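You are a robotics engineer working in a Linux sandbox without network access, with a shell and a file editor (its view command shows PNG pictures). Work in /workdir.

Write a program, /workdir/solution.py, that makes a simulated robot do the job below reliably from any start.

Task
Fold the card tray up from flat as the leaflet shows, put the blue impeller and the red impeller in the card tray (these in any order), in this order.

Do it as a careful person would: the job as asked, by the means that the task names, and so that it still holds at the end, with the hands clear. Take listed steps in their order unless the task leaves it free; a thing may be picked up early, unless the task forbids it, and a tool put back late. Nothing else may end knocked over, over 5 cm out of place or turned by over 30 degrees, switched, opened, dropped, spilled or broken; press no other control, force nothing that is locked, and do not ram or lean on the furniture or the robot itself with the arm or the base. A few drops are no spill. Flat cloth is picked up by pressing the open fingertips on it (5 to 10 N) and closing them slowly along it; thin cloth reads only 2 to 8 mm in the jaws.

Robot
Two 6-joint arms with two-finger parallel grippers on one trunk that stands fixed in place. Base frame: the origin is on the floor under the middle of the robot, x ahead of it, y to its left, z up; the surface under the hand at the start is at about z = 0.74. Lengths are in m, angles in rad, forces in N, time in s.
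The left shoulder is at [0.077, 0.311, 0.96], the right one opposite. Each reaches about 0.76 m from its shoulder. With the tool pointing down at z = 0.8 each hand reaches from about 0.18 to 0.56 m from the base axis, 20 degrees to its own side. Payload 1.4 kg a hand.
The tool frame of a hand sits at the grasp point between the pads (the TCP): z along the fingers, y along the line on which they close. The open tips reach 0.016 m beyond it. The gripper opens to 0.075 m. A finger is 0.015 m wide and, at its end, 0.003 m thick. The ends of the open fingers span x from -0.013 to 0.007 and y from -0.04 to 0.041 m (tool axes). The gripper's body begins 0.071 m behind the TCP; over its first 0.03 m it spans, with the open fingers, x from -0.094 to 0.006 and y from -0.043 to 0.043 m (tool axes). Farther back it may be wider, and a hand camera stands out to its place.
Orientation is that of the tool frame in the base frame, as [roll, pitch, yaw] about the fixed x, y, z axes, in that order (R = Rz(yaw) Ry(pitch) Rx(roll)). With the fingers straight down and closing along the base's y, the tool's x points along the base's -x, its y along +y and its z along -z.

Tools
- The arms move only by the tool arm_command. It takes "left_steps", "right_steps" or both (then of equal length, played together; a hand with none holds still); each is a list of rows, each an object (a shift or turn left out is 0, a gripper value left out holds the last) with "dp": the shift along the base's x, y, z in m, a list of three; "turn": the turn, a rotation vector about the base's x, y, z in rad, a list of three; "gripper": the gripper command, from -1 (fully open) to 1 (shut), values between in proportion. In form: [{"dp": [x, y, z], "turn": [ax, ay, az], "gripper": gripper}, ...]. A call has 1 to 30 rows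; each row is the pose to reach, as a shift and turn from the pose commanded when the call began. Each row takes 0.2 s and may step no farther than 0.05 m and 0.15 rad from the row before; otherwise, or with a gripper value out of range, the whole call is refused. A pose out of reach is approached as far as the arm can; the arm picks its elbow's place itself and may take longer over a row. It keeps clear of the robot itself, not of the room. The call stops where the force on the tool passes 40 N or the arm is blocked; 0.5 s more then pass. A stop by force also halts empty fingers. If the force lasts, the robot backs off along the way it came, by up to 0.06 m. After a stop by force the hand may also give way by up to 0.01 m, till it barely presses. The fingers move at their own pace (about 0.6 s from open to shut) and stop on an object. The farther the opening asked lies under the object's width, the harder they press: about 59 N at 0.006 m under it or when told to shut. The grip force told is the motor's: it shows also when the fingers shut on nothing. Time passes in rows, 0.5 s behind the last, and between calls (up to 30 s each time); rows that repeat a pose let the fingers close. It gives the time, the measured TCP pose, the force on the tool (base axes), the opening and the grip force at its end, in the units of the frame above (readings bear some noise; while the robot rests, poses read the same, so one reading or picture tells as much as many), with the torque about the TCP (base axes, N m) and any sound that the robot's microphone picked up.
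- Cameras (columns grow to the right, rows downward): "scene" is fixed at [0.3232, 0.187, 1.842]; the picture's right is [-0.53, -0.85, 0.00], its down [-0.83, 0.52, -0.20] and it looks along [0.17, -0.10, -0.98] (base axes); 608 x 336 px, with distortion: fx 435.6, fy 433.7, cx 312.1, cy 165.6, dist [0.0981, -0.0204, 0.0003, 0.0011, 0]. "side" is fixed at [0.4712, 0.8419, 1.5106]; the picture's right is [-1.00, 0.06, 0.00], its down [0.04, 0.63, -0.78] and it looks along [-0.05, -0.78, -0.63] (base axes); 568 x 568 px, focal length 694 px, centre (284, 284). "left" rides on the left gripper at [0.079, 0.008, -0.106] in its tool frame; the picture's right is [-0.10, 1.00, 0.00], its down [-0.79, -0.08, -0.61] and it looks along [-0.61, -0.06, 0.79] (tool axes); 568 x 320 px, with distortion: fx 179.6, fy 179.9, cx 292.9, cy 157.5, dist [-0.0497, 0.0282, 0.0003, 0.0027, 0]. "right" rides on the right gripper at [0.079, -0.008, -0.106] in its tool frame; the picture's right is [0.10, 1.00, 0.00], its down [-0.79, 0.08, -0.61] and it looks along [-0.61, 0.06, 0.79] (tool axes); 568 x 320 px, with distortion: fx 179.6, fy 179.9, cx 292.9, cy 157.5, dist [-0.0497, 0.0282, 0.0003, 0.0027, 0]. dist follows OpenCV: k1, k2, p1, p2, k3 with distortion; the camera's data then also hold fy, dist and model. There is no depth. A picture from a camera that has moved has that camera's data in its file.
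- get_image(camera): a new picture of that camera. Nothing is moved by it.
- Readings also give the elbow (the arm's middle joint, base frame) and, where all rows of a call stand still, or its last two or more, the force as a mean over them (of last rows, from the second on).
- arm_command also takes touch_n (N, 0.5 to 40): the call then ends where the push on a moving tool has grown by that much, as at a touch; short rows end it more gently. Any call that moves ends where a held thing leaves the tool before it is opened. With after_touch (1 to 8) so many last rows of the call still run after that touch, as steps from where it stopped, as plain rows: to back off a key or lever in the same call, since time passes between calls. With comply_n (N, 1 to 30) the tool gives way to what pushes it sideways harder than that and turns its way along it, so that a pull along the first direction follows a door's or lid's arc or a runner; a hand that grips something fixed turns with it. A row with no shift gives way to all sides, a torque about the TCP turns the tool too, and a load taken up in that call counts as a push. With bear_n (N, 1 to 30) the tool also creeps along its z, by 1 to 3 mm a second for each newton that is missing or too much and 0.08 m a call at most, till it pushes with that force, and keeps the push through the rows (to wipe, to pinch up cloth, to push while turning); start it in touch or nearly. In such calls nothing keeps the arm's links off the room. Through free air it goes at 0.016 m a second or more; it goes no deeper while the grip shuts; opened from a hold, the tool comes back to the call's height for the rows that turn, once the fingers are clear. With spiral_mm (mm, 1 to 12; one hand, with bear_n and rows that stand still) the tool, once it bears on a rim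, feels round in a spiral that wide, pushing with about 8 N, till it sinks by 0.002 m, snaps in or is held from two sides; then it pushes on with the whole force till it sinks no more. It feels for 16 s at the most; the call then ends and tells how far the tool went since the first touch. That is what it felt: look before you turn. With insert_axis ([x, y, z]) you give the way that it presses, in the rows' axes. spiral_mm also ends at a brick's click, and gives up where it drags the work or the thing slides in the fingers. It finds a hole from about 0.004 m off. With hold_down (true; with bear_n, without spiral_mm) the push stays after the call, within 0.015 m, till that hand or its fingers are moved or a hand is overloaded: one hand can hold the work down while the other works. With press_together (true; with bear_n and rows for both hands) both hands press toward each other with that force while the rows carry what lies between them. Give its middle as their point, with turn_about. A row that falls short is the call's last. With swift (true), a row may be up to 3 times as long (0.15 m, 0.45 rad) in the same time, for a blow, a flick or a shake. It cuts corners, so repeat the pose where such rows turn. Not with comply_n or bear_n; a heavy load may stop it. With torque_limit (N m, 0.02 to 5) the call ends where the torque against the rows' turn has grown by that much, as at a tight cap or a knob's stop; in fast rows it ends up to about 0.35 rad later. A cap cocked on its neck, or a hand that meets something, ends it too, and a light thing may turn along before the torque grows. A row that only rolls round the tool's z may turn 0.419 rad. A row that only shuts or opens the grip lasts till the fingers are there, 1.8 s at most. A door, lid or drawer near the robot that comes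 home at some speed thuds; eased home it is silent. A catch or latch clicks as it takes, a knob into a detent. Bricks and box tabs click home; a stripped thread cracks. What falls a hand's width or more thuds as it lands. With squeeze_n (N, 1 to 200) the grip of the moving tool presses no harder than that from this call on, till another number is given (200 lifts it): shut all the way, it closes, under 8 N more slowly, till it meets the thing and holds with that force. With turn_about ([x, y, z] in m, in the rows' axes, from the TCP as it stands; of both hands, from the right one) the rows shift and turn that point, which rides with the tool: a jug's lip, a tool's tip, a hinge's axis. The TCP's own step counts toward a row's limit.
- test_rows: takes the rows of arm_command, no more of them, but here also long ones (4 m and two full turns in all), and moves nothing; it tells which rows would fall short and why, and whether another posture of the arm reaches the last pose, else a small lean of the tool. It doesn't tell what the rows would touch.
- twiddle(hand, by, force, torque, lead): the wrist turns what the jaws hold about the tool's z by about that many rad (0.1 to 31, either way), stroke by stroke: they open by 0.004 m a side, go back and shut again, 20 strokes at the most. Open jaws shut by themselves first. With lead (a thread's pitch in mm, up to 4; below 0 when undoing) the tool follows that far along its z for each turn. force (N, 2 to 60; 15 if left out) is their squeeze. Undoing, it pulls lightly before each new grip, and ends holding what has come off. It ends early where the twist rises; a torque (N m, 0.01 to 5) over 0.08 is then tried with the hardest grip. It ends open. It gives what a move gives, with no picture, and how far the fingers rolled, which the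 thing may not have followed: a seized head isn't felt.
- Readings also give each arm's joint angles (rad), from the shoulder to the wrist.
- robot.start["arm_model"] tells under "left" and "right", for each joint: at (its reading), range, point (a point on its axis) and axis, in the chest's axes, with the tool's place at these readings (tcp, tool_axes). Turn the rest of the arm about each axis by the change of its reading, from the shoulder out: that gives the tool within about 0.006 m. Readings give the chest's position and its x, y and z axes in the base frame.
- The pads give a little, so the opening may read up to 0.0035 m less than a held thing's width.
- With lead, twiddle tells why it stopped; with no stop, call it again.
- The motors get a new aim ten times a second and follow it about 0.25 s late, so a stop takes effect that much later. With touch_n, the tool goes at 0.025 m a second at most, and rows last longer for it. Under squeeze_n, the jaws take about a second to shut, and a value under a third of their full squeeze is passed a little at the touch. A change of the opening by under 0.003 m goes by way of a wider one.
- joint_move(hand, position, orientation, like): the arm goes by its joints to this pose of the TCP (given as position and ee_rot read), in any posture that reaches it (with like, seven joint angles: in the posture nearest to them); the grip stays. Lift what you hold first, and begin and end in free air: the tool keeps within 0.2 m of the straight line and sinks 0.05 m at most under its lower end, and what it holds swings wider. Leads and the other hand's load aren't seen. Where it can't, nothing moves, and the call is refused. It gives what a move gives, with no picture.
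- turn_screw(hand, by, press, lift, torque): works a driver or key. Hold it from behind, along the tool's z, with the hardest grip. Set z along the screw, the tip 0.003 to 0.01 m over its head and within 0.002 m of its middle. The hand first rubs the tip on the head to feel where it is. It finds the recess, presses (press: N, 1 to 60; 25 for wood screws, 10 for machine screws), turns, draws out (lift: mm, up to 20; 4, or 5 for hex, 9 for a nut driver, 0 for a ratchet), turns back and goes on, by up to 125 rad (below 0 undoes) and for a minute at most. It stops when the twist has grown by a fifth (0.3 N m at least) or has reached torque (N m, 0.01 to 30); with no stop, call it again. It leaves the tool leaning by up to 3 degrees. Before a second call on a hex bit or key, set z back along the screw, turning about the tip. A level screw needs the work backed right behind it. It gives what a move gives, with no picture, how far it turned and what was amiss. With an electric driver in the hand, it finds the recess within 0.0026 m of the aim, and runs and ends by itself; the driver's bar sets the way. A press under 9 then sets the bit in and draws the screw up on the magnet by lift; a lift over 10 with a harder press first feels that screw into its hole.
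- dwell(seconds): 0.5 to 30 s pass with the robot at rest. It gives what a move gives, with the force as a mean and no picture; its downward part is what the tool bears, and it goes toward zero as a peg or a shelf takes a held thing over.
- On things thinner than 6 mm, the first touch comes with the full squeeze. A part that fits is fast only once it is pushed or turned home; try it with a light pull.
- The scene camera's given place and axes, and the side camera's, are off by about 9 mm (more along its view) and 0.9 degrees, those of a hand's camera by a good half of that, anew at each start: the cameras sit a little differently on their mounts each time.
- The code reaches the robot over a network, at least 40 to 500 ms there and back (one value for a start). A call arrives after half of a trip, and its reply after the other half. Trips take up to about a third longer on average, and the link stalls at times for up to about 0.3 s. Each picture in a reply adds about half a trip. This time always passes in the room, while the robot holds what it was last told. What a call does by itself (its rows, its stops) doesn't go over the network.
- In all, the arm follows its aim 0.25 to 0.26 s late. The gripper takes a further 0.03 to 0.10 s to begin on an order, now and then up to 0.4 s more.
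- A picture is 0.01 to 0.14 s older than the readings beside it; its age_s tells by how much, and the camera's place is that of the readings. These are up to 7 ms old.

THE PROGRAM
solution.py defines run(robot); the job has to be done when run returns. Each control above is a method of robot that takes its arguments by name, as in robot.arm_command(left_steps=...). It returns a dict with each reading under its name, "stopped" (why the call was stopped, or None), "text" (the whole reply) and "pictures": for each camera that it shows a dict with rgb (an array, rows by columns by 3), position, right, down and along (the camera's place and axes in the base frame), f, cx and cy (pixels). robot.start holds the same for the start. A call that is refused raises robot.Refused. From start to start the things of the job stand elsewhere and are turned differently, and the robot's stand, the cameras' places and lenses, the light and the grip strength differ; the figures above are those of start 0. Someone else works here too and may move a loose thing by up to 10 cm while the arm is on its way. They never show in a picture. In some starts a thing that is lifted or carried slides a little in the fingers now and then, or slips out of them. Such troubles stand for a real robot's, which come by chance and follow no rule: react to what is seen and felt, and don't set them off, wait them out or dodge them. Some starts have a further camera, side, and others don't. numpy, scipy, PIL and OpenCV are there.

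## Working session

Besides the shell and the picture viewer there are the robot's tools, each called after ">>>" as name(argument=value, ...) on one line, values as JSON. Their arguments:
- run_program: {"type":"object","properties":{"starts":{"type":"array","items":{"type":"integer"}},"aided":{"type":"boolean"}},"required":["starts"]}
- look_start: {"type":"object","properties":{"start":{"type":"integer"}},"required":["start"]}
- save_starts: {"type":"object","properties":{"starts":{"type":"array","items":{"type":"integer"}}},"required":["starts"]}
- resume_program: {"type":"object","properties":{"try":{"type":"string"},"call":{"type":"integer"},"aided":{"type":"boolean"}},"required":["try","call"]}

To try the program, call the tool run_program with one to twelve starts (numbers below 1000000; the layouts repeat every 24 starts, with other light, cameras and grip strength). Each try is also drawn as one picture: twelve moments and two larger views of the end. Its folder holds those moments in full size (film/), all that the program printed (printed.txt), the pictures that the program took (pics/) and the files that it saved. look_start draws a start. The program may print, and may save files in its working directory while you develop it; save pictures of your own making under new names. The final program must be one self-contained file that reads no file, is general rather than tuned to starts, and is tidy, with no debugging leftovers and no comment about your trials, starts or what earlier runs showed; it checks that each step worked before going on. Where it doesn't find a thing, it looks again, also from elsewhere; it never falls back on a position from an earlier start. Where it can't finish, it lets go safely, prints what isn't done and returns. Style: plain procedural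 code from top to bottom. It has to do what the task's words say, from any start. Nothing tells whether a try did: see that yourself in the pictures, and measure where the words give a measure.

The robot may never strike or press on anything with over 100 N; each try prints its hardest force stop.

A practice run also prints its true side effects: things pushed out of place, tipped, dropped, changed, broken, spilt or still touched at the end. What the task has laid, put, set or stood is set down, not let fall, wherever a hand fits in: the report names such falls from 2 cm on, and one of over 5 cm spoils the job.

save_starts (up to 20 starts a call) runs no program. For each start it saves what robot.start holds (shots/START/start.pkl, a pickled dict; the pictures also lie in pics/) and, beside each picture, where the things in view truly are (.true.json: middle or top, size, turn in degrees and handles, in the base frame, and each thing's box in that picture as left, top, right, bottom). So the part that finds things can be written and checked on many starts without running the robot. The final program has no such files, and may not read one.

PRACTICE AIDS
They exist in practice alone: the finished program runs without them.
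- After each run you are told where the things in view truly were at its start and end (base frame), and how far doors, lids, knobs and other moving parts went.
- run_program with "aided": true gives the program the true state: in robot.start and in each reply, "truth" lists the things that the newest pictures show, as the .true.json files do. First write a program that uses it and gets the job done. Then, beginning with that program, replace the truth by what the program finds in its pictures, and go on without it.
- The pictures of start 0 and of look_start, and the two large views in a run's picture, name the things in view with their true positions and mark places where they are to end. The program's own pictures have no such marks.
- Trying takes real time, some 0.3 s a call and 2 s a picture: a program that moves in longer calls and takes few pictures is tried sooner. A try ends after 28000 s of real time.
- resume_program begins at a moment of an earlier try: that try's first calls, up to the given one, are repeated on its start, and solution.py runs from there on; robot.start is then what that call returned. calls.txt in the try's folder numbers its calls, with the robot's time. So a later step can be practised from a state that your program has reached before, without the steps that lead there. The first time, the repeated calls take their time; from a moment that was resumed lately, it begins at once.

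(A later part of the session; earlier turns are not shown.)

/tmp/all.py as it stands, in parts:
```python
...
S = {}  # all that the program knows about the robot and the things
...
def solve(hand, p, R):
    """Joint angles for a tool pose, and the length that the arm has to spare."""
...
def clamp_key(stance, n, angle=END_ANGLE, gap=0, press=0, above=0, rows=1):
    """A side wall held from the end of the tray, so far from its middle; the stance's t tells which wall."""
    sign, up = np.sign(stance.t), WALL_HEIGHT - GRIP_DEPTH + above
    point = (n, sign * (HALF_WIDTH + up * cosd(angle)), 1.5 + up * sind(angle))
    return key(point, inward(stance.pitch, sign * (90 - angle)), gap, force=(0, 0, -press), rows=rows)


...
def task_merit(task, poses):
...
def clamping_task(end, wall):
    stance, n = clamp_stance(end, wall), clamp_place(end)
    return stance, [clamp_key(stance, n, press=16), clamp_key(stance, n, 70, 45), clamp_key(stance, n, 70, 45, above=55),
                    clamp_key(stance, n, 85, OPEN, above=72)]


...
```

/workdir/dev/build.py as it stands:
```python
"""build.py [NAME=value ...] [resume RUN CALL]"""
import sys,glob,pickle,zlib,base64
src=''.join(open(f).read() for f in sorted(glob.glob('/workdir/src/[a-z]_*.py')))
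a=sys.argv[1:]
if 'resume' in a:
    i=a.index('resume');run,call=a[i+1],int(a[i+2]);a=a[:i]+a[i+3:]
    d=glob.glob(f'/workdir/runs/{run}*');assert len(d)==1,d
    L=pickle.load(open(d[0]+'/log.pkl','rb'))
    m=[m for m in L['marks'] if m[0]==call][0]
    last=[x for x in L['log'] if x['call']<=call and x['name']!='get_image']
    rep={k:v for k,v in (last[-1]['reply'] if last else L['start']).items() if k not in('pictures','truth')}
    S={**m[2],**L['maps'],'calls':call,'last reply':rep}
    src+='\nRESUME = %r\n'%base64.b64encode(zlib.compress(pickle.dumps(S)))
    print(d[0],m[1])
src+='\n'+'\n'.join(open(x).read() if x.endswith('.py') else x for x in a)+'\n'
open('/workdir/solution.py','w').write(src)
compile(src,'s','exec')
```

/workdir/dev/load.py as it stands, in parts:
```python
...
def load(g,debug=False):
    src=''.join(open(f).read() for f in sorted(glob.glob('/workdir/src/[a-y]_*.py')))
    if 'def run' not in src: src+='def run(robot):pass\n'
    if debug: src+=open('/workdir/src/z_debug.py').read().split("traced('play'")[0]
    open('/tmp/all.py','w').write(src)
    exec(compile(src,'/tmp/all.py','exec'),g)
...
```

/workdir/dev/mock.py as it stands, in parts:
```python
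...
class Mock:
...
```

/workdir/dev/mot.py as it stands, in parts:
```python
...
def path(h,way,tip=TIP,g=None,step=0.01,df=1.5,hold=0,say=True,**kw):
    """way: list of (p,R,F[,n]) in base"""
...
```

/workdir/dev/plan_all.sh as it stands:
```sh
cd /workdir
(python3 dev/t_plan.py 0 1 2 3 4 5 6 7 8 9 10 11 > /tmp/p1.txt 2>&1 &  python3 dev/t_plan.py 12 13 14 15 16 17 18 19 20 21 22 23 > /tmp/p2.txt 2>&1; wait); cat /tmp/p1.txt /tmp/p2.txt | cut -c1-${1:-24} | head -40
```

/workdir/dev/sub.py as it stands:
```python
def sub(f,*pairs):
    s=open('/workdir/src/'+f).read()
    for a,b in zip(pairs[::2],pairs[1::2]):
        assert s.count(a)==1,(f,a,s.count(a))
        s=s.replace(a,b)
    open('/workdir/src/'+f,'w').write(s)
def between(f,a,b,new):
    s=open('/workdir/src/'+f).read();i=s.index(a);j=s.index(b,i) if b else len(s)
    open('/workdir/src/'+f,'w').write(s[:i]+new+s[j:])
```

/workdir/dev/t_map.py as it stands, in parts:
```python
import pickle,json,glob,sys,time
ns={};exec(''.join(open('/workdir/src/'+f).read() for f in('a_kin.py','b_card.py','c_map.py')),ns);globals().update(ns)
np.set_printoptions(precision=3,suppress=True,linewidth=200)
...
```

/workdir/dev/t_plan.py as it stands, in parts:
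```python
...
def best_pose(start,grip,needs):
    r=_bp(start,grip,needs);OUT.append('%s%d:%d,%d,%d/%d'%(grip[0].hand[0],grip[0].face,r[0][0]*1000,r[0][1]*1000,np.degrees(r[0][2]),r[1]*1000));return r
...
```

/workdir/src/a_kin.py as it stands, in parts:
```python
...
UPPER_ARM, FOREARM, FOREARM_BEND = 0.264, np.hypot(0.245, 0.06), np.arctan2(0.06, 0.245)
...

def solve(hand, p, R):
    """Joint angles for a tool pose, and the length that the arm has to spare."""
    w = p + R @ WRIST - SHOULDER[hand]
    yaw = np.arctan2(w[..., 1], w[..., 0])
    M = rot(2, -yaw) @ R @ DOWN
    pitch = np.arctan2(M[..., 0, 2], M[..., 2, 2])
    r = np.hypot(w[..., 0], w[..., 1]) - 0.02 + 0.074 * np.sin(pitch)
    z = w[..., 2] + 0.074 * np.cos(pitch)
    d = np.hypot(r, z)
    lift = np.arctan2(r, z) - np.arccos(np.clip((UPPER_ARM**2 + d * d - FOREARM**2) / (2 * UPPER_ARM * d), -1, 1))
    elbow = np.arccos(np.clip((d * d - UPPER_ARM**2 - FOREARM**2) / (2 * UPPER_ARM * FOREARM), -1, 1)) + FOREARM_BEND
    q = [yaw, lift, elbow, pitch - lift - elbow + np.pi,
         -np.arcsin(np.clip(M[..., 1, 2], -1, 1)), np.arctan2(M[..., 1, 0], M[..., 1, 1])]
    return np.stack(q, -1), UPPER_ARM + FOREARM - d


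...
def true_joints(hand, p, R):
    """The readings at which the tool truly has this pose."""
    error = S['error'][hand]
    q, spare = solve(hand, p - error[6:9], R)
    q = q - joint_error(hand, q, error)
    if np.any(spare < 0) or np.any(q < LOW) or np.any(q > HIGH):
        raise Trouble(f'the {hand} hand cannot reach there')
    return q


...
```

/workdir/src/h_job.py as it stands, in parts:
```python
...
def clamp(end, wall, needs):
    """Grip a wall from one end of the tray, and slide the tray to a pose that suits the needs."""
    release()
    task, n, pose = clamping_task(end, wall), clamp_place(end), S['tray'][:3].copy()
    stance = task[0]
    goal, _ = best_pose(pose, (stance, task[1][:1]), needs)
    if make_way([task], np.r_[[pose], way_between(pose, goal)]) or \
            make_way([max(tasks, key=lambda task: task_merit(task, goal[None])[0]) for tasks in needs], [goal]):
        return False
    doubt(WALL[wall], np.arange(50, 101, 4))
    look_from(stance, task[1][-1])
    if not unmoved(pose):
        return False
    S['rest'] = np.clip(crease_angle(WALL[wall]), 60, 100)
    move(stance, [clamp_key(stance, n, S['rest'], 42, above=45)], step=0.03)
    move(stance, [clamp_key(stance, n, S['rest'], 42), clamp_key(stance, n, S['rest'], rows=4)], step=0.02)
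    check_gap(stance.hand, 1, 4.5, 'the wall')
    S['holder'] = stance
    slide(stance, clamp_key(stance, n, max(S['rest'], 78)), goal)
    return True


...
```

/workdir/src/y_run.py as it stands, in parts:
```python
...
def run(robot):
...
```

```bash
cd /workdir; grep "^1 \|^9 \|^12 \|^16 " /tmp/p1.txt /tmp/p2.txt | cut -c1-600; cat > /tmp/dbg.py <<'E'
import sys;sys.path.insert(0,'/workdir/dev');n_=sys.argv[1];sys.argv=['x']
exec(open('/workdir/dev/t_plan.py').read())
_tj=true_joints
def true_joints(hand,p,R):
    try: return _tj(hand,p,R)
    except Trouble:
        q,sp=solve(hand,p,R);print([f.name+':'+str(f.lineno) for f in traceback.extract_stack()][-6:-1],'spare',np.min(sp),np.atleast_2d(q).max(0),np.atleast_2d(q).min(0),S['tray'][:3]);raise SystemExit
n=int(n_);OUT=[];run(Mock(n))
E
python3 /tmp/dbg.py 9; python3 /tmp/dbg.py 1; python3 -c "
import json,glob
for n in range(24):
    tr={}
    for f in glob.glob(f'/workdir/shots/{n}/pics/*.true.json'):
        for x in json.load(open(f))['things']: tr[x['name']]=x
    print(n,[(k[:4],[round(v,2) for v in tr[k]['centre'][:2]]) for k in ('card tray','blue impeller','red impeller') if k in tr])
"
```

```text
/tmp/p1.txt:1 t 494 cpu 9 12 low3:1 low3:-105 low1:-34 low1:-34 low1:-34 low1:-34 l1:500,159,97/17 l1:455,79,125/15 ASIDE red [0.34 0.32]>[0.3  0.46] l1:500,159,97/17 l1:455,139,125/15 l-1:455,139,125/20 l-1:455,139,125/20 l1:455,139,125/20 r-1:380,119,83/14 l1:380,-20,97/11 l0:380,-20,97/18 l0:380,-20,83/17 r0:380,-20,90/17 r0:380,-20,90/20 l0:380,-20,90/20
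/tmp/p1.txt:9 t 360 cpu 7 6 low3:-9 ASIDE red [0.48 0.1 ]>[0.54 0.18] l-1:470,-20,27/16 r-1:488,-78,38/20 l1:410,-20,34/15 r-1:455,-60,34/17 r1:455,-60,34/20 r1:455,-60,34/20 l-1:425,79,20/-26 r-1:455,-60,34/20 l1:320,-40,97/-1 r-1:380,-20,97/-18 ASIDE red [0.54 0.18]>[ 0.44 -0.44] l-1:425,79,20/-26 r-1:455,-60,34/20 l1:320,-40,97/-1 r-1:380,-20,97/-18 l0:350,-80,62/13 ASIDE blue [ 0.36 -0.31]>[ 0.3  -0.44] l0:380,-60,69/15 l0:395,-40,111/15 l0:380,-60,69/15 l0:395,-40,111/15 l0:380,-60,69/15 l0:395,-40,111/15 l0:380,-60,69/15 l0:395,-40,111/15 l0:380,-60,69/15
/tmp/p2.txt:12 t 425 cpu 8 14 low3:-9 low3:-104 low1:-4 low1:-4 low1:-4 l1:476,-60,102/20 r-1:476,-60,102/20 r1:470,-60,111/17 l1:440,-60,125/16 l-1:440,-60,125/20 l-1:440,-60,125/20 l1:440,-60,125/20 r1:365,-240,118/13 r-1:350,-80,90/14 l1:380,-20,97/13 l0:380,-20,97/18 l0:380,-20,83/17 r0:380,-20,90/17 r0:395,-20,90/17 l0:395,-20,90/20
/tmp/p2.txt:16 t 449 cpu 7 14 low3:-100 low1:-21 low1:-21 low1:-21 l1:451,13,90/20 r-1:451,13,90/20 l1:425,19,118/16 l-1:425,19,118/20 l-1:425,19,118/20 l1:425,19,118/20 r-1:380,19,90/15 r1:410,-200,146/12 l1:380,-20,97/14 l0:380,-20,97/18 l0:380,-20,83/17 r0:380,-20,90/17 r0:380,-20,90/20 l0:380,-20,90/20 ASIDE blue [ 0.73 -0.32]>[ 0.54 -0.32]
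['fold_ear:1528', 'hold_for:1521', 'move:48', 'move:1336', 'play:681'] spare -0.007873995726186855 [-0.557  1.449  0.676  1.514 -0.532 -1.344] [-0.563  1.227  0.24   1.226 -0.546 -1.351] [ 0.38  -0.06   1.204]
['put_in:1741', 'set_aside:40', 'set_aside:1701', 'pick:1661', 'play:681'] spare -0.0034134921228871073 [ 0.018  1.616  0.477  0.208 -0.007 -0.004] [ 0.018  1.486  0.24   0.096 -0.007 -0.004] [ 0.38  -0.02   1.571]
0 [('card', [0.41, 0.01]), ('blue', [0.46, -0.29]), ('red ', [0.61, 0.32])]
1 [('card', [0.51, 0.16]), ('blue', [0.79, -0.29]), ('red ', [0.34, 0.32])]
2 [('card', [0.47, 0.02]), ('blue', [0.4, -0.41]), ('red ', [0.62, 0.17])]
3 [('card', [0.43, -0.01]), ('blue', [0.34, -0.39]), ('red ', [0.66, 0.32])]
4 [('card', [0.45, -0.0]), ('blue', [0.4, -0.3]), ('red ', [0.34, 0.26])]
5 [('card', [0.42, -0.03]), ('blue', [0.52, -0.35]), ('red ', [0.66, 0.3])]
6 [('card', [0.5, 0.13]), ('blue', [0.59, -0.26]), ('red ', [0.38, 0.34])]
7 [('card', [0.37, -0.15]), ('blue', [0.44, -0.36]), ('red ', [0.73, 0.29])]
8 [('card', [0.42, -0.15]), ('blue', [0.35, -0.41]), ('red ', [0.59, 0.25])]
9 [('card', [0.49, -0.08]), ('blue', [0.36, -0.31]), ('red ', [0.48, 0.1])]
10 [('card', [0.39, 0.05]), ('blue', [0.62, -0.31]), ('red ', [0.28, 0.24])]
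11 [('card', [0.45, 0.01]), ('blue', [0.38, -0.26]), ('red ', [0.6, 0.26])]
12 [('card', [0.48, -0.06]), ('blue', [0.53, -0.32]), ('red ', [0.34, 0.27])]
13 [('card', [0.45, -0.01]), ('blue', [0.3, -0.38]), ('red ', [0.6, 0.21])]
14 [('card', [0.48, 0.01]), ('blue', [0.48, -0.46]), ('red ', [0.74, 0.32])]
15 [('card', [0.44, -0.09]), ('blue', [0.61, -0.23]), ('red ', [0.33, 0.3])]
16 [('card', [0.45, 0.01]), ('blue', [0.73, -0.32]), ('red ', [0.3, 0.29])]
17 [('card', [0.4, -0.07]), ('blue', [0.28, -0.31]), ('red ', [0.58, 0.3])]
18 [('card', [0.47, -0.08]), ('blue', [0.46, -0.42]), ('red ', [0.6, 0.22])]
19 [('card', [0.4, -0.05]), ('blue', [0.25, -0.28]), ('red ', [0.64, 0.22])]
20 [('card', [0.48, 0.0]), ('blue', [0.47, -0.38]), ('red ', [0.65, 0.27])]
21 [('card', [0.5, 0.02]), ('blue', [0.32, -0.26]), ('red ', [0.62, 0.25])]
22 [('card', [0.47, -0.1]), ('blue', [0.43, -0.33]), ('red ', [0.64, 0.17])]
23 [('card', [0.47, 0.06]), ('blue', [0.57, -0.4]), ('red ', [0.68, 0.33])]
```

```bash
cd /workdir; cat >> /tmp/dbg.py <<'E'
E
python3 - <<'E'
s=open('/tmp/dbg.py').read()
s=s.replace("n=int(n_)","""_c=clamp
def clamp(end,wall,needs):
    p=S['tray'][:3].copy();r=_c(end,wall,needs);print('clamp',end,wall,p,task_merit(clamping_task(end,wall),p[None]),'->',S['tray'][:3],r,OUT[-1],task_merit(clamping_task(end,wall),S['tray'][None,:3]));return r
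n=int(n_)""")
open('/tmp/dbg.py','w').write(s)
E
python3 /tmp/dbg.py 9; sed -n 1512,1523p /tmp/all.py
```

```text
clamp 0 3 [ 0.38  -0.02   1.693] [0.02] -> [ 0.38  -0.02   1.693] False ASIDE blue [ 0.36 -0.31]>[ 0.3  -0.44] [0.02]
clamp 0 3 [ 0.38  -0.02   1.693] [0.02] -> [ 0.38  -0.06   1.204] True l0:380,-60,69/15 [-0.088]
['fold_ear:1528', 'hold_for:1521', 'move:48', 'move:1336', 'play:681'] spare -0.007873995726186855 [-0.557  1.449  0.676  1.514 -0.532 -1.344] [-0.563  1.227  0.24   1.226 -0.546 -1.351] [ 0.38  -0.06   1.204]
    task, pose = clamping_task(2 - end, wall), S['tray'][None, :3]
    stance, n = task[0], clamp_place(2 - end)
    if not (S['holder'] == stance and 0.001 < finger_gap(stance.hand) < 0.0045):
        if task_merit(task, pose)[0] < -0.004:
            grips = itertools.product((0, 2), (NEAR_WALL, FAR_WALL))
            clamp(*max(grips, key=lambda grip: task_merit(clamping_task(*grip), pose)[0]), [[task]])
            return False
        if not clamp(2 - end, wall, held_needs(end, wall)):
            return False
        move(stance, [clamp_key(stance, n, 80, press=6)])
    move(stance, [clamp_key(stance, n, angle, press=15)])
    S['tray'][WALL[wall]] = np.radians(angle)
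```

```bash
cd /workdir/dev; python3 - <<'E'
from sub import *
sub('h_job.py',"    goal, _ = best_pose(pose, (stance, task[1][:1]), needs)","    goal, _ = best_pose(pose, (stance, [task[1][0], clamp_key(stance, n, 78), clamp_key(stance, n, 78, 36, above=62)]), needs)")
sub('a_kin.py',"""    d = np.hypot(r, z)
""","""    spare = UPPER_ARM + FOREARM - np.hypot(r, z)
    d = UPPER_ARM + FOREARM - np.maximum(spare, least_spare)
""","def solve(hand, p, R):","def solve(hand, p, R, least_spare=0.0):","    return np.stack(q, -1), UPPER_ARM + FOREARM - d","    return np.stack(q, -1), spare",
"    q, spare = solve(hand, p - error[6:9], R)","    q, spare = solve(hand, p - error[6:9], R, 0.0015)","np.any(spare < 0) or","np.any(spare < -0.015) or")
E
cd ..; bash dev/plan_all.sh 30; grep "^9 " /tmp/p1.txt | cut -c1-400
```

```text
0 t 433 cpu 8 14 low3:-25 l1:4
1 t 500 cpu 8 14 low3:1 low3:-
2 t 453 cpu 6 13 ASIDE red [0.
3 t 420 cpu 6 13 r1:434,-6,45/
4 t 432 cpu 8 14 low3:-52 l1:4
5 t 416 cpu 6 13 r1:419,-32,29
6 t 438 cpu 7 14 low3:-30 ASID
7 t 451 cpu 6 13 r1:380,-160,4
8 t 421 cpu 5 13 r1:420,-154,2
9 t 507 cpu 7 14 low3:-9 ASIDE
10 t 428 cpu 6 14 low3:-41 l1:
11 t 424 cpu 6 13 r1:425,0,34/
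12 t 425 cpu 8 14 low3:-9 low3
13 t 429 cpu 6 13 r1:445,-6,56
14 t 452 cpu 6 13 r1:481,10,48
15 t 431 cpu 8 14 low3:-69 low
16 t 449 cpu 8 14 low3:-100 lo
17 t 425 cpu 6 13 r1:410,-80,6
18 t 422 cpu 7 14 low3:-67 l1:
19 t 424 cpu 5 13 r1:410,-60,2
20 t 420 cpu 6 13 r1:481,3,33/
21 t 424 cpu 6 13 r1:495,22,32
22 t 420 cpu 5 13 r1:469,-105,
23 t 466 cpu 6 13 r1:470,19,27
9 t 507 cpu 7 14 low3:-9 ASIDE red [0.48 0.1 ]>[0.54 0.18] l-1:470,-20,27/16 r-1:488,-78,38/20 l1:410,-20,34/15 r-1:455,-60,34/17 r1:455,-60,34/20 r1:455,-60,34/20 l-1:425,79,20/-26 r-1:455,-60,34/20 l1:320,-40,97/-1 r-1:380,-20,97/-18 ASIDE red [0.54 0.18]>[ 0.44 -0.44] l-1:425,79,20/-26 r-1:455,-60,34/20 l1:320,-40,97/-1 r-1:380,-20,97/-18 l0:335,-100,83/-1 ASIDE blue [ 0.36 -0.31]>[ 0.3  -0.46]
```

```bash
cd /workdir; python3 dev/build.py
```

```text
(no output)
```

>>> run_program(starts=[0,1,2,3,4,5,6,7,8,9], aided=true)

```text
start 0: the program ran to its end; ended at 695 s after 407 calls; force stops 0; side effects: none; picture: runs/048_start0/film.png
truly, at the start (base frame, m): card tray middle [0.408, 0.009, 0.741], turned -102.0 degrees; blue impeller middle [0.457, -0.286, 0.763], turned -54.0 degrees; card tray inside top [0.411, 0.009, 0.743], turned -102.0 degrees; red impeller middle [0.606, 0.317, 0.763], turned 163.0 degrees; card tray right front ear middle [0.296, -0.093, 0.741], turned to 0.0 degrees (shut 90.0, open 0.0); card tray front wall middle [0.319, 0.027, 0.741], turned to 0.0 degrees (shut 90.0, open 0.0); card tray right outer wall middle [0.382, -0.116, 0.741], turned to 0.0 degrees (shut 90.0, open 0.0); card tray right wall top middle [0.376, -0.147, 0.741], turned to 0.0 degrees (shut 90.0, open 0.0); card tray right inner wall middle [0.369, -0.178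, 0.741], turned to 0.0 degrees (shut 90.0, open 0.0); card tray right back ear middle [0.471, -0.128, 0.741], turned to 0.0 degrees (shut 90.0, open 0.0); card tray left front ear middle [0.345, 0.147, 0.741], turned to 0.0 degrees (shut 90.0, open 0.0); card tray back wall middle [0.496, -0.009, 0.741], turned to 0.0 degrees (shut 90.0, open 0.0); card tray left outer wall middle [0.433, 0.134, 0.741], turned to 0.0 degrees (shut 90.0, open 0.0); card tray left wall top middle [0.439, 0.166, 0.741], turned to 0.0 degrees (shut 90.0, open 0.0); card tray left back ear middle [0.519, 0.111, 0.741], turned to 0.0 degrees (shut 90.0, open 0.0); card tray left inner wall middle [0.446, 0.197, 0.741], turned to 0.0 degrees (shut 90.0, open 0.0)
truly, at the end (base frame, m): card tray middle [0.367, -0.043, 0.741], turned -86.0 degrees; blue impeller middle [0.37, -0.079, 0.766], turned -54.0 degrees; card tray inside top [0.371, -0.042, 0.743], turned -86.0 degrees; red impeller middle [0.366, -0.008, 0.766], turned 163.0 degrees; card tray right wall top middle [0.378, -0.191, 0.774], turned to 55.4 degrees (shut 90.0, open 0.0); card tray right inner wall middle [0.376, -0.167, 0.792], turned to 64.4 degrees (shut 90.0, open 0.0); card tray right front ear middle [0.339, -0.143, 0.77], turned to 83.6 degrees (shut 90.0, open 0.0); card tray right outer wall middle [0.376, -0.166, 0.756], turned to 30.0 degrees (shut 90.0, open 0.0); card tray right back ear middle [0.41, -0.138, 0.771], turned to 84.0 degrees (shut 90.0, open 0.0)
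truly, parts that move: card tray right front ear turns from 90 (shut) to 0 (open) degrees: 0 at the start, 0 to 155.3 on the way, 83.6 at the end; card tray front wall turns from 90 (shut) to 0 (open) degrees: 0 at the start, 0 to 129.2 on the way, 88.2 at the end; card tray right outer wall turns from 90 (shut) to 0 (open) degrees: 0 at the start, 0 to 90.5 on the way, 30 at the end; card tray right wall top turns from 90 (shut) to 0 (open) degrees: 0 at the start, 0 to 99.2 on the way, 55.4 at the end; card tray right inner wall turns from 90 (shut) to 0 (open) degrees: 0 at the start, 0 to 120.7 on the way, 64.4 at the end; card tray right back ear turns from 90 (shut) to 0 (open) degrees: 0 at the start, -28.7 to 155.7 on the way, 84 at the end; card tray left front ear turns from 90 (shut) to 0 (open) degrees: 0 at the start, 0 to 156.8 on the way, 89.5 at the end; card tray back wall turns from 90 (shut) to 0 (open) degrees: 0 at the start, 0 to 148.9 on the way, 87.1 at the end
crease_wall: the right hand does not hold the wall
crease_wall: the right hand does not hold the wall
t 694 14 {('up', 1): 3, ('up', 3): 2, ('wall', 3): 3, ('end', 2): 3}

start 1: the program ran to its end; ended at 802 s after 431 calls; force stops 0; side effects: none; picture: runs/048_start1/film.png
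truly, at the start (base frame, m): card tray middle [0.511, 0.163, 0.741], turned -76.0 degrees; blue impeller middle [0.79, -0.288, 0.763], turned -27.0 degrees; card tray inside top [0.515, 0.164, 0.743], turned -76.0 degrees; red impeller middle [0.337, 0.317, 0.763], turned 174.0 degrees; card tray left front ear middle [0.395, 0.261, 0.741], turned to 0.0 degrees (shut 90.0, open 0.0); card tray front wall middle [0.423, 0.142, 0.741], turned to 0.0 degrees (shut 90.0, open 0.0); card tray left outer wall middle [0.481, 0.287, 0.741], turned to 0.0 degrees (shut 90.0, open 0.0); card tray left wall top middle [0.473, 0.319, 0.741], turned to 0.0 degrees (shut 90.0, open 0.0); card tray left inner wall middle [0.465, 0.35, 0.741], turned to 0.0 degrees (shut 90.0, open 0.0); card tray right front ear middle [0.453, 0.023, 0.741], turned to 0.0 degrees (shut 90.0, open 0.0); card tray left back ear middle [0.569, 0.303, 0.741], turned to 0.0 degrees (shut 90.0, open 0.0); new disc middle [0.51, 0.44, 0.748], turned -82.0 degrees; card tray back wall middle [0.599, 0.185, 0.741], turned to 0.0 degrees (shut 90.0, open 0.0); card tray right outer wall middle [0.541, 0.039, 0.741], turned to 0.0 degrees (shut 90.0, open 0.0); card tray right wall top middle [0.549, 0.008, 0.741], turned to 0.0 degrees (shut 90.0, open 0.0); card tray right inner wall middle [0.556, -0.023, 0.741], turned to 0.0 degrees (shut 90.0, open 0.0)
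truly, at the end (base frame, m): card tray middle [0.389, -0.009, 0.741], turned -98.0 degrees; blue impeller middle [0.806, -0.308, 0.763], turned -14.0 degrees; card tray inside top [0.393, -0.009, 0.743], turned -98.0 degrees; red impeller middle [0.308, 0.408, 0.763], turned 167.0 degrees; new disc middle [0.51, 0.44, 0.748], turned -82.0 degrees; card tray right inner wall middle [0.364, -0.192, 0.766], turned to -0.7 degrees (shut 90.0, open 0.0); scrap tray middle [0.515, 0.61, 0.752], turned -90.0 degrees; card tray right wall top middle [0.368, -0.166, 0.748], turned to 32.0 degrees (shut 90.0, open 0.0)
truly, parts that move: card tray left front ear turns from 90 (shut) to 0 (open) degrees: 0 at the start, 0 to 157 on the way, 89.5 at the end; card tray front wall turns from 90 (shut) to 0 (open) degrees: 0 at the start, 0 to 129.2 on the way, 88.7 at the end; card tray left outer wall turns from 90 (shut) to 0 (open) degrees: 0 at the start, -0.2 to 90.4 on the way, 89.6 at the end; card tray left wall top turns from 90 (shut) to 0 (open) degrees: 0 at the start, 0 to 99.4 on the way, 80.5 at the end; card tray left inner wall turns from 90 (shut) to 0 (open) degrees: 0 at the start, 0 to 120.5 on the way, 98.7 at the end; card tray right front ear turns from 90 (shut) to 0 (open) degrees: 0 at the start, 0 to 153.9 on the way, 78.1 at the end; card tray left back ear turns from 90 (shut) to 0 (open) degrees: 0 at the start, -33.4 to 157.7 on the way, 89.6 at the end; card tray back wall turns from 90 (shut) to 0 (open) degrees: 0 at the start, 0 to 150 on the way, 91.3 at the end
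put_in: the right hand does not hold the blue impeller
put_in: the right hand does not hold the blue impeller
put_in: the right hand does not hold the blue impeller
put_in: the right hand does not hold the blue impeller
put_in: the right hand does not hold the blue impeller
Not done: put_in did not work
t 802 12 {('up', 1): 3, 'fetch': 2, ('up', 3): 3, ('end', 2): 3, 'blue': 6}

start 2: the program ran to its end; ended at 627 s after 366 calls; force stops 0; side effects: none; picture: runs/048_start2/film.png
truly, at the start (base frame, m): card tray middle [0.47, 0.018, 0.741], turned -141.0 degrees; blue impeller middle [0.4, -0.407, 0.763], turned 95.0 degrees; card tray inside top [0.473, 0.015, 0.743], turned -141.0 degrees; red impeller middle [0.617, 0.165, 0.766], turned -120.0 degrees; card tray right inner wall middle [0.32, -0.101, 0.741], turned to 0.0 degrees (shut 90.0, open 0.0); card tray right wall top middle [0.345, -0.082, 0.741], turned to 0.0 degrees (shut 90.0, open 0.0); card tray right outer wall middle [0.37, -0.061, 0.741], turned to 0.0 degrees (shut 90.0, open 0.0); card tray right back ear middle [0.43, -0.128, 0.742], turned to -0.0 degrees (shut 90.0, open 0.0); card tray right front ear middle [0.319, 0.012, 0.741], turned to 0.0 degrees (shut 90.0, open 0.0); card tray back wall middle [0.527, -0.053, 0.742], turned to -0.0 degrees (shut 90.0, open 0.0); card tray front wall middle [0.414, 0.089, 0.741], turned to 0.0 degrees (shut 90.0, open 0.0); card tray left front ear middle [0.51, 0.164, 0.741], turned to 0.0 degrees (shut 90.0, open 0.0)
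truly, at the end (base frame, m): card tray middle [0.366, -0.008, 0.741], turned -90.0 degrees; blue impeller middle [0.367, -0.046, 0.766], turned 95.0 degrees; card tray inside top [0.37, -0.008, 0.743], turned -90.0 degrees; red impeller middle [0.362, 0.03, 0.766], turned -122.0 degrees; card tray right wall top middle [0.367, -0.103, 0.8], turned to 80.4 degrees (shut 90.0, open 0.0); card tray left wall top middle [0.366, 0.087, 0.8], turned to 80.4 degrees (shut 90.0, open 0.0)
truly, parts that move: card tray right inner wall turns from 90 (shut) to 0 (open) degrees: 0 at the start, 0 to 120.6 on the way, 98.8 at the end; card tray right wall top turns from 90 (shut) to 0 (open) degrees: 0 at the start, 0 to 99.2 on the way, 80.4 at the end; card tray right outer wall turns from 90 (shut) to 0 (open) degrees: 0 at the start, -0.7 to 90.5 on the way, 89.6 at the end; card tray right back ear turns from 90 (shut) to 0 (open) degrees: -0 at the start, -25.6 to 157.4 on the way, 89.5 at the end; card tray right front ear turns from 90 (shut) to 0 (open) degrees: 0 at the start, 0 to 157.1 on the way, 89.5 at the end; card tray back wall turns from 90 (shut) to 0 (open) degrees: -0 at the start, -0 to 147.5 on the way, 85.9 at the end; card tray front wall turns from 90 (shut) to 0 (open) degrees: 0 at the start, 0 to 128.5 on the way, 89.1 at the end; card tray left front ear turns from 90 (shut) to 0 (open) degrees: 0 at the start, 0 to 155.4 on the way, 89.5 at the end
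raise_wall: stopped in row 3 (right hand): the arm was blocked (hand on something outside); the commanded pose is now the measured one
t 627 13 {('up', 3): 3, ('up', 1): 6}

start 3: the program ran to its end; ended at 653 s after 380 calls; force stops 0; side effects: none; picture: runs/048_start3/film.png
truly, at the start (base frame, m): card tray middle [0.434, -0.007, 0.741], turned 45.0 degrees; blue impeller middle [0.337, -0.393, 0.763], turned -112.0 degrees; card tray inside top [0.431, -0.004, 0.743], turned 45.0 degrees; red impeller middle [0.66, 0.321, 0.763], turned 128.0 degrees; card tray left inner wall middle [0.299, -0.143, 0.741], turned to 0.0 degrees (shut 90.0, open 0.0); card tray left wall top middle [0.321, -0.121, 0.741], turned to 0.0 degrees (shut 90.0, open 0.0); card tray left outer wall middle [0.344, -0.098, 0.741], turned to 0.0 degrees (shut 90.0, open 0.0); card tray left front ear middle [0.411, -0.157, 0.741], turned to 0.0 degrees (shut 90.0, open 0.0); card tray left back ear middle [0.284, -0.031, 0.741], turned to 0.0 degrees (shut 90.0, open 0.0); card tray front wall middle [0.498, -0.071, 0.741], turned to 0.0 degrees (shut 90.0, open 0.0); card tray back wall middle [0.369, 0.057, 0.741], turned to 0.0 degrees (shut 90.0, open 0.0); card tray right outer wall middle [0.523, 0.084, 0.741], turned to 0.0 degrees (shut 90.0, open 0.0); leaflet middle [0.646, -0.318, 0.873], turned -135.0 degrees; card tray right front ear middle [0.583, 0.017, 0.741], turned to 0.0 degrees (shut 90.0, open 0.0); card tray right back ear middle [0.456, 0.143, 0.741], turned to 0.0 degrees (shut 90.0, open 0.0); card tray right wall top middle [0.546, 0.107, 0.741], turned to 0.0 degrees (shut 90.0, open 0.0)
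truly, at the end (base frame, m): card tray middle [0.376, -0.006, 0.741], turned 87.0 degrees; blue impeller middle [0.375, -0.043, 0.766], turned -112.0 degrees; card tray inside top [0.372, -0.006, 0.743], turned 87.0 degrees; red impeller middle [0.377, 0.024, 0.766], turned 128.0 degrees; card tray right wall top middle [0.38, 0.089, 0.8], turned to 80.4 degrees (shut 90.0, open 0.0); card tray left wall top middle [0.371, -0.102, 0.8], turned to 80.4 degrees (shut 90.0, open 0.0)
truly, parts that move: card tray left inner wall turns from 90 (shut) to 0 (open) degrees: 0 at the start, -0.1 to 120.5 on the way, 98.8 at the end; card tray left wall top turns from 90 (shut) to 0 (open) degrees: 0 at the start, -0.1 to 99.3 on the way, 80.4 at the end; card tray left outer wall turns from 90 (shut) to 0 (open) degrees: 0 at the start, 0 to 90.4 on the way, 89.6 at the end; card tray left front ear turns from 90 (shut) to 0 (open) degrees: 0 at the start, -27.8 to 155.8 on the way, 89.5 at the end; card tray left back ear turns from 90 (shut) to 0 (open) degrees: 0 at the start, 0 to 153.4 on the way, 89.5 at the end; card tray front wall turns from 90 (shut) to 0 (open) degrees: 0 at the start, 0 to 148.4 on the way, 85.9 at the end; card tray back wall turns from 90 (shut) to 0 (open) degrees: 0 at the start, 0 to 129.2 on the way, 88.5 at the end; card tray right outer wall turns from 90 (shut) to 0 (open) degrees: 0 at the start, 0 to 90.4 on the way, 89.6 at the end
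crease_wall: the right hand does not hold the wall
crease_wall: the right hand does not hold the wall
t 652 13 {('up', 3): 3, ('up', 1): 5, ('wall', 1): 3}

start 4: the program ran to its end; ended at 656 s after 373 calls; force stops 0; side effects: none; picture: runs/048_start4/film.png
truly, at the start (base frame, m): card tray middle [0.446, -0.001, 0.741], turned -103.0 degrees; blue impeller middle [0.395, -0.302, 0.763], turned -53.0 degrees; card tray inside top [0.45, -0.001, 0.743], turned -103.0 degrees; red impeller middle [0.335, 0.263, 0.763], turned 154.0 degrees; card tray front wall middle [0.357, 0.02, 0.741], turned to 0.0 degrees (shut 90.0, open 0.0); card tray left front ear middle [0.387, 0.139, 0.741], turned to 0.0 degrees (shut 90.0, open 0.0); card tray right front ear middle [0.331, -0.099, 0.741], turned to 0.0 degrees (shut 90.0, open 0.0); card tray left outer wall middle [0.475, 0.124, 0.741], turned to 0.0 degrees (shut 90.0, open 0.0); card tray left wall top middle [0.482, 0.155, 0.741], turned to 0.0 degrees (shut 90.0, open 0.0); card tray left inner wall middle [0.489, 0.186, 0.741], turned to 0.0 degrees (shut 90.0, open 0.0); card tray right inner wall middle [0.402, -0.187, 0.741], turned to 0.0 degrees (shut 90.0, open 0.0); card tray right outer wall middle [0.417, -0.125, 0.741], turned to 0.0 degrees (shut 90.0, open 0.0); card tray right wall top middle [0.409, -0.156, 0.741], turned to 0.0 degrees (shut 90.0, open 0.0); card tray left back ear middle [0.56, 0.098, 0.741], turned to 0.0 degrees (shut 90.0, open 0.0); card tray back wall middle [0.534, -0.021, 0.741], turned to 0.0 degrees (shut 90.0, open 0.0); new disc middle [0.46, 0.39, 0.748], turned -82.0 degrees
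truly, at the end (base frame, m): card tray middle [0.396, -0.026, 0.741], turned -83.0 degrees; blue impeller middle [0.409, -0.06, 0.766], turned -56.0 degrees; card tray inside top [0.4, -0.025, 0.743], turned -83.0 degrees; red impeller middle [0.393, 0.012, 0.766], turned 154.0 degrees; new disc middle [0.46, 0.39, 0.748], turned -82.0 degrees; scrap tray middle [0.465, 0.56, 0.752], turned -90.0 degrees; card tray right front ear middle [0.373, -0.124, 0.77], turned to 89.5 degrees (shut 90.0, open 0.0); card tray right wall top middle [0.408, -0.12, 0.8], turned to 80.3 degrees (shut 90.0, open 0.0); card tray right outer wall middle [0.408, -0.123, 0.771], turned to 89.6 degrees (shut 90.0, open 0.0)
truly, parts that move: card tray front wall turns from 90 (shut) to 0 (open) degrees: 0 at the start, 0 to 129.6 on the way, 88.2 at the end; card tray left front ear turns from 90 (shut) to 0 (open) degrees: 0 at the start, -0.1 to 157.2 on the way, 89.5 at the end; card tray right front ear turns from 90 (shut) to 0 (open) degrees: 0 at the start, -0.1 to 155.8 on the way, 89.5 at the end; card tray left outer wall turns from 90 (shut) to 0 (open) degrees: 0 at the start, 0 to 90.4 on the way, 89.6 at the end; card tray left wall top turns from 90 (shut) to 0 (open) degrees: 0 at the start, 0 to 99.4 on the way, 81.3 at the end; card tray left inner wall turns from 90 (shut) to 0 (open) degrees: 0 at the start, 0 to 120.4 on the way, 98 at the end; card tray right inner wall turns from 90 (shut) to 0 (open) degrees: 0 at the start, 0 to 120.5 on the way, 98.8 at the end; card tray right outer wall turns from 90 (shut) to 0 (open) degrees: 0 at the start, -1.5 to 90.4 on the way, 89.6 at the end
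crease_wall: the left hand does not hold the wall
crease_wall: the left hand does not hold the wall
t 655 14 {('up', 1): 3, 'fetch': 3, ('up', 3): 2}

start 5: the program ran to its end; ended at 572 s after 347 calls; force stops 0; side effects: none; picture: runs/048_start5/film.png
truly, at the start (base frame, m): card tray middle [0.419, -0.032, 0.741], turned 30.0 degrees; blue impeller middle [0.515, -0.348, 0.763], turned -65.0 degrees; card tray inside top [0.417, -0.029, 0.743], turned 30.0 degrees; red impeller middle [0.659, 0.3, 0.763], turned -107.0 degrees; card tray left front ear middle [0.357, -0.17, 0.741], turned to 0.0 degrees (shut 90.0, open 0.0); card tray left inner wall middle [0.253, -0.127, 0.741], turned to 0.0 degrees (shut 90.0, open 0.0); card tray left wall top middle [0.28, -0.111, 0.741], turned to 0.0 degrees (shut 90.0, open 0.0)
truly, at the end (base frame, m): card tray middle [0.377, -0.009, 0.741], turned 96.0 degrees; blue impeller middle [0.379, -0.045, 0.766], turned -65.0 degrees; card tray inside top [0.373, -0.009, 0.743], turned 96.0 degrees; red impeller middle [0.374, 0.024, 0.766], turned -107.0 degrees; card tray left wall top middle [0.387, -0.103, 0.8], turned to 80.4 degrees (shut 90.0, open 0.0)
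truly, parts that move: card tray left front ear turns from 90 (shut) to 0 (open) degrees: 0 at the start, -25.4 to 156.4 on the way, 89.5 at the end; card tray left inner wall turns from 90 (shut) to 0 (open) degrees: 0 at the start, 0 to 120.2 on the way, 98.8 at the end; card tray left wall top turns from 90 (shut) to 0 (open) degrees: 0 at the start, 0 to 99 on the way, 80.4 at the end; card tray back wall turns from 90 (shut) to 0 (open) degrees: 0 at the start, 0 to 129.7 on the way, 88.5 at the end; card tray left back ear turns from 90 (shut) to 0 (open) degrees: 0 at the start, 0 to 158.7 on the way, 89.5 at the end; card tray left outer wall turns from 90 (shut) to 0 (open) degrees: 0 at the start, 0 to 90.4 on the way, 89.6 at the end; card tray right back ear turns from 90 (shut) to 0 (open) degrees: 0 at the start, 0 to 156.9 on the way, 89.5 at the end; card tray right outer wall turns from 90 (shut) to 0 (open) degrees: 0 at the start, 0 to 90.4 on the way, 89.6 at the end
t 572 13 {('up', 3): 2, ('up', 1): 5}

start 6: the program ran to its end; ended at 701 s after 351 calls; force stops 0; side effects: none; picture: runs/048_start6/film.png
truly, at the start (base frame, m): card tray middle [0.503, 0.127, 0.741], turned -57.0 degrees; blue impeller middle [0.586, -0.259, 0.763], turned -51.0 degrees; card tray inside top [0.506, 0.129, 0.743], turned -57.0 degrees; red impeller middle [0.377, 0.34, 0.763], turned -62.0 degrees; card tray left front ear middle [0.362, 0.182, 0.741], turned to 0.0 degrees (shut 90.0, open 0.0); card tray left wall top middle [0.417, 0.262, 0.741], turned to 0.0 degrees (shut 90.0, open 0.0); card tray left outer wall middle [0.434, 0.234, 0.741], turned to 0.0 degrees (shut 90.0, open 0.0); card tray left inner wall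 middle [0.4, 0.288, 0.741], turned to 0.0 degrees (shut 90.0, open 0.0); card tray front wall middle [0.426, 0.078, 0.741], turned to 0.0 degrees (shut 90.0, open 0.0); card tray left back ear middle [0.512, 0.278, 0.741], turned to 0.0 degrees (shut 90.0, open 0.0); card tray right front ear middle [0.493, -0.024, 0.741], turned to 0.0 degrees (shut 90.0, open 0.0); card tray back wall middle [0.579, 0.176, 0.741], turned to 0.0 degrees (shut 90.0, open 0.0); card tray right outer wall middle [0.571, 0.019, 0.741], turned to 0.0 degrees (shut 90.0, open 0.0); card tray right wall top middle [0.589, -0.008, 0.741], turned to 0.0 degrees (shut 90.0, open 0.0)
truly, at the end (base frame, m): card tray middle [0.37, -0.018, 0.741], turned -87.0 degrees; blue impeller middle [0.373, -0.055, 0.766], turned -53.0 degrees; card tray inside top [0.374, -0.018, 0.743], turned -87.0 degrees; red impeller middle [0.378, 0.016, 0.766], turned -55.0 degrees; new disc middle [0.51, 0.54, 0.748], turned -82.0 degrees; card tray right wall top middle [0.374, -0.114, 0.8], turned to 81.5 degrees (shut 90.0, open 0.0); card tray right outer wall middle [0.374, -0.117, 0.771], turned to 89.6 degrees (shut 90.0, open 0.0)
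truly, parts that move: card tray left front ear turns from 90 (shut) to 0 (open) degrees: 0 at the start, 0 to 157.3 on the way, 89.5 at the end; card tray left wall top turns from 90 (shut) to 0 (open) degrees: 0 at the start, -0.1 to 99.6 on the way, 80.4 at the end; card tray left outer wall turns from 90 (shut) to 0 (open) degrees: 0 at the start, 0 to 90.4 on the way, 89.6 at the end; card tray left inner wall turns from 90 (shut) to 0 (open) degrees: 0 at the start, 0 to 120.3 on the way, 98.8 at the end; card tray front wall turns from 90 (shut) to 0 (open) degrees: 0 at the start, 0 to 129.5 on the way, 89.1 at the end; card tray left back ear turns from 90 (shut) to 0 (open) degrees: 0 at the start, -31 to 158 on the way, 89.5 at the end; card tray right front ear turns from 90 (shut) to 0 (open) degrees: 0 at the start, 0 to 157.9 on the way, 89.5 at the end; card tray back wall turns from 90 (shut) to 0 (open) degrees: 0 at the start, 0 to 149.5 on the way, 85.9 at the end
t 699 14 {('up', 1): 4, ('up', 3): 2}

start 7: the program ran to its end; ended at 586 s after 361 calls; force stops 0; side effects: none; picture: runs/048_start7/film.png
truly, at the start (base frame, m): card tray middle [0.369, -0.153, 0.741], turned -134.0 degrees; blue impeller middle [0.44, -0.363, 0.763], turned 26.0 degrees; card tray inside top [0.371, -0.156, 0.743], turned -134.0 degrees; red impeller middle [0.73, 0.29, 0.763], turned -91.0 degrees; card tray right back ear middle [0.347, -0.303, 0.741], turned to 0.0 degrees (shut 90.0, open 0.0); card tray right outer wall middle [0.279, -0.244, 0.741], turned to 0.0 degrees (shut 90.0, open 0.0); card tray back wall middle [0.433, -0.217, 0.741], turned to 0.0 degrees (shut 90.0, open 0.0); card tray right wall top middle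 [0.257, -0.267, 0.741], turned to 0.0 degrees (shut 90.0, open 0.0); card tray right inner wall middle [0.234, -0.29, 0.741], turned to 0.0 degrees (shut 90.0, open 0.0); card tray right front ear middle [0.219, -0.178, 0.741], turned to 0.0 degrees (shut 90.0, open 0.0); card tray front wall middle [0.304, -0.09, 0.741], turned to 0.0 degrees (shut 90.0, open 0.0); card tray left back ear middle [0.518, -0.129, 0.741], turned to 0.0 degrees (shut 90.0, open 0.0); card tray left outer wall middle [0.458, -0.062, 0.741], turned to 0.0 degrees (shut 90.0, open 0.0); card tray left front ear middle [0.39, -0.003, 0.741], turned to 0.0 degrees (shut 90.0, open 0.0); card tray left wall top middle [0.481, -0.039, 0.741], turned to 0.0 degrees (shut 90.0, open 0.0); card tray left inner wall middle [0.503, -0.016, 0.741], turned to 0.0 degrees (shut 90.0, open 0.0)
truly, at the end (base frame, m): card tray middle [0.345, -0.038, 0.741], turned -88.0 degrees; blue impeller middle [0.342, -0.078, 0.766], turned 26.0 degrees; card tray inside top [0.349, -0.038, 0.743], turned -88.0 degrees; red impeller middle [0.345, -0.003, 0.766], turned -87.0 degrees; card tray right wall top middle [0.349, -0.133, 0.8], turned to 80.4 degrees (shut 90.0, open 0.0); card tray right front ear middle [0.314, -0.135, 0.77], turned to 89.5 degrees (shut 90.0, open 0.0); card tray right outer wall middle [0.349, -0.136, 0.771], turned to 89.6 degrees (shut 90.0, open 0.0); card tray right inner wall middle [0.349, -0.129, 0.772], turned to 98.8 degrees (shut 90.0, open 0.0); card tray right back ear middle [0.385, -0.132, 0.771], turned to 89.5 degrees (shut 90.0, open 0.0)
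truly, parts that move: card tray right back ear turns from 90 (shut) to 0 (open) degrees: 0 at the start, -27.3 to 157 on the way, 89.5 at the end; card tray right outer wall turns from 90 (shut) to 0 (open) degrees: 0 at the start, 0 to 90.5 on the way, 89.6 at the end; card tray back wall turns from 90 (shut) to 0 (open) degrees: 0 at the start, 0 to 148 on the way, 85.9 at the end; card tray right wall top turns from 90 (shut) to 0 (open) degrees: 0 at the start, -0.1 to 99.2 on the way, 80.4 at the end; card tray right inner wall turns from 90 (shut) to 0 (open) degrees: 0 at the start, 0 to 121.2 on the way, 98.8 at the end; card tray right front ear turns from 90 (shut) to 0 (open) degrees: 0 at the start, 0 to 156 on the way, 89.5 at the end; card tray front wall turns from 90 (shut) to 0 (open) degrees: 0 at the start, 0 to 129.2 on the way, 88.7 at the end; card tray left back ear turns from 90 (shut) to 0 (open) degrees: 0 at the start, -27.3 to 155 on the way, 89.5 at the end
t 586 13 {('up', 3): 2, ('up', 1): 5, 'red': 2}

start 8: the program ran to its end; ended at 627 s after 373 calls; force stops 0; side effects: none; picture: runs/048_start8/film.png
truly, at the start (base frame, m): card tray middle [0.421, -0.155, 0.741], turned 23.0 degrees; blue impeller middle [0.351, -0.408, 0.763], turned -153.0 degrees; card tray inside top [0.419, -0.151, 0.743], turned 23.0 degrees; red impeller middle [0.594, 0.25, 0.763], turned -162.0 degrees; card tray left wall top middle [0.274, -0.218, 0.741], turned to 0.0 degrees (shut 90.0, open 0.0); card tray left front ear middle [0.344, -0.285, 0.741], turned to 0.0 degrees (shut 90.0, open 0.0); card tray left inner wall middle [0.245, -0.23, 0.741], turned to 0.0 degrees (shut 90.0, open 0.0); card tray left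 outer wall middle [0.304, -0.205, 0.741], turned to 0.0 degrees (shut 90.0, open 0.0); card tray left back ear middle [0.273, -0.121, 0.741], turned to 0.0 degrees (shut 90.0, open 0.0); card tray front wall middle [0.457, -0.238, 0.741], turned to 0.0 degrees (shut 90.0, open 0.0); card tray back wall middle [0.385, -0.072, 0.741], turned to 0.0 degrees (shut 90.0, open 0.0); card tray right front ear middle [0.569, -0.189, 0.741], turned to 0.0 degrees (shut 90.0, open 0.0); card tray right outer wall middle [0.538, -0.105, 0.741], turned to 0.0 degrees (shut 90.0, open 0.0); card tray right back ear middle [0.498, -0.025, 0.741], turned to 0.0 degrees (shut 90.0, open 0.0); card tray right wall top middle [0.568, -0.092, 0.741], turned to 0.0 degrees (shut 90.0, open 0.0); card tray right inner wall middle [0.597, -0.079, 0.741], turned to 0.0 degrees (shut 90.0, open 0.0)
truly, at the end (base frame, m): card tray middle [0.367, -0.001, 0.741], turned 83.0 degrees; blue impeller middle [0.362, -0.039, 0.766], turned -153.0 degrees; card tray inside top [0.363, -0.001, 0.743], turned 83.0 degrees; red impeller middle [0.373, 0.034, 0.766], turned -162.0 degrees; card tray left wall top middle [0.356, -0.096, 0.8], turned to 80.4 degrees (shut 90.0, open 0.0)
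truly, parts that move: card tray left wall top turns from 90 (shut) to 0 (open) degrees: 0 at the start, 0 to 99.3 on the way, 80.4 at the end; card tray left front ear turns from 90 (shut) to 0 (open) degrees: 0 at the start, -27.7 to 157.6 on the way, 89.5 at the end; card tray left inner wall turns from 90 (shut) to 0 (open) degrees: 0 at the start, 0 to 121.1 on the way, 98.8 at the end; card tray left outer wall turns from 90 (shut) to 0 (open) degrees: 0 at the start, 0 to 90.5 on the way, 89.6 at the end; card tray left back ear turns from 90 (shut) to 0 (open) degrees: 0 at the start, 0 to 158.4 on the way, 89.5 at the end; card tray front wall turns from 90 (shut) to 0 (open) degrees: 0 at the start, 0 to 148.2 on the way, 85.8 at the end; card tray back wall turns from 90 (shut) to 0 (open) degrees: 0 at the start, 0 to 129.4 on the way, 88.8 at the end; card tray right front ear turns from 90 (shut) to 0 (open) degrees: 0 at the start, -27.7 to 155 on the way, 89.5 at the end
crease_wall: the right hand does not hold the wall
crease_wall: the right hand does not hold the wall
t 626 13 {('up', 3): 2, ('wall', 3): 2, ('up', 1): 5, ('wall', 1): 2}

start 9: the program ran to its end; ended at 268 s after 138 calls; force stops 1, the hardest at 40 N; side effects: none; picture: runs/048_start9/film.png
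truly, at the start (base frame, m): card tray middle [0.488, -0.079, 0.741], turned 38.0 degrees; blue impeller middle [0.358, -0.311, 0.763], turned -79.0 degrees; card tray inside top [0.486, -0.076, 0.743], turned 38.0 degrees; red impeller middle [0.478, 0.1, 0.763], turned 60.0 degrees; card tray left inner wall middle [0.337, -0.197, 0.741], turned to 0.0 degrees (shut 90.0, open 0.0); card tray left wall top middle [0.362, -0.178, 0.741], turned to 0.0 degrees (shut 90.0, open 0.0); card tray left front ear middle [0.446, -0.225, 0.741], turned to 0.0 degrees (shut 90.0, open 0.0)
truly, at the end (base frame, m): card tray middle [0.412, -0.004, 0.742], turned 36.0 degrees; blue impeller middle [0.358, -0.311, 0.763], turned -79.0 degrees; card tray inside top [0.409, -0.001, 0.743], turned 36.0 degrees; red impeller middle [0.423, -0.457, 0.763], turned 63.0 degrees; card tray left front ear middle [0.364, -0.146, 0.755], turned to -0.0 degrees (shut 90.0, open 0.0); card tray left inner wall middle [0.258, -0.118, 0.742], turned to -0.0 degrees (shut 90.0, open 0.0)
truly, parts that move: card tray left inner wall turns from 90 (shut) to 0 (open) degrees: 0 at the start, 0 to 0 on the way, -0 at the end; card tray left wall top turns from 90 (shut) to 0 (open) degrees: 0 at the start, 0 to 0 on the way, 0 at the end; card tray left front ear turns from 90 (shut) to 0 (open) degrees: 0 at the start, 0 to 0 on the way, -0 at the end; card tray back wall turns from 90 (shut) to 0 (open) degrees: 0 at the start, 0 to 0.4 on the way, 0.4 at the end; card tray left back ear turns from 90 (shut) to 0 (open) degrees: 0 at the start, 0 to 0.2 on the way, 0.2 at the end; card tray left outer wall turns from 90 (shut) to 0 (open) degrees: 0 at the start, 0 to 0.2 on the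 way, 0 at the end; card tray right back ear turns from 90 (shut) to 0 (open) degrees: 0 at the start, 0 to 0.2 on the way, 0.2 at the end; card tray right outer wall turns from 90 (shut) to 0 (open) degrees: 0 at the start, 0 to 0.2 on the way, -0 at the end
crease_wall: the right hand does not hold the wall
crease_wall: the right hand does not hold the wall
crease_wall: the right hand does not hold the wall
crease_wall: the right hand does not hold the wall
crease_wall: the right hand does not hold the wall
Not done: crease_wall did not work
t 268 2 {('up', 3): 3, ('wall', 3): 7}
```

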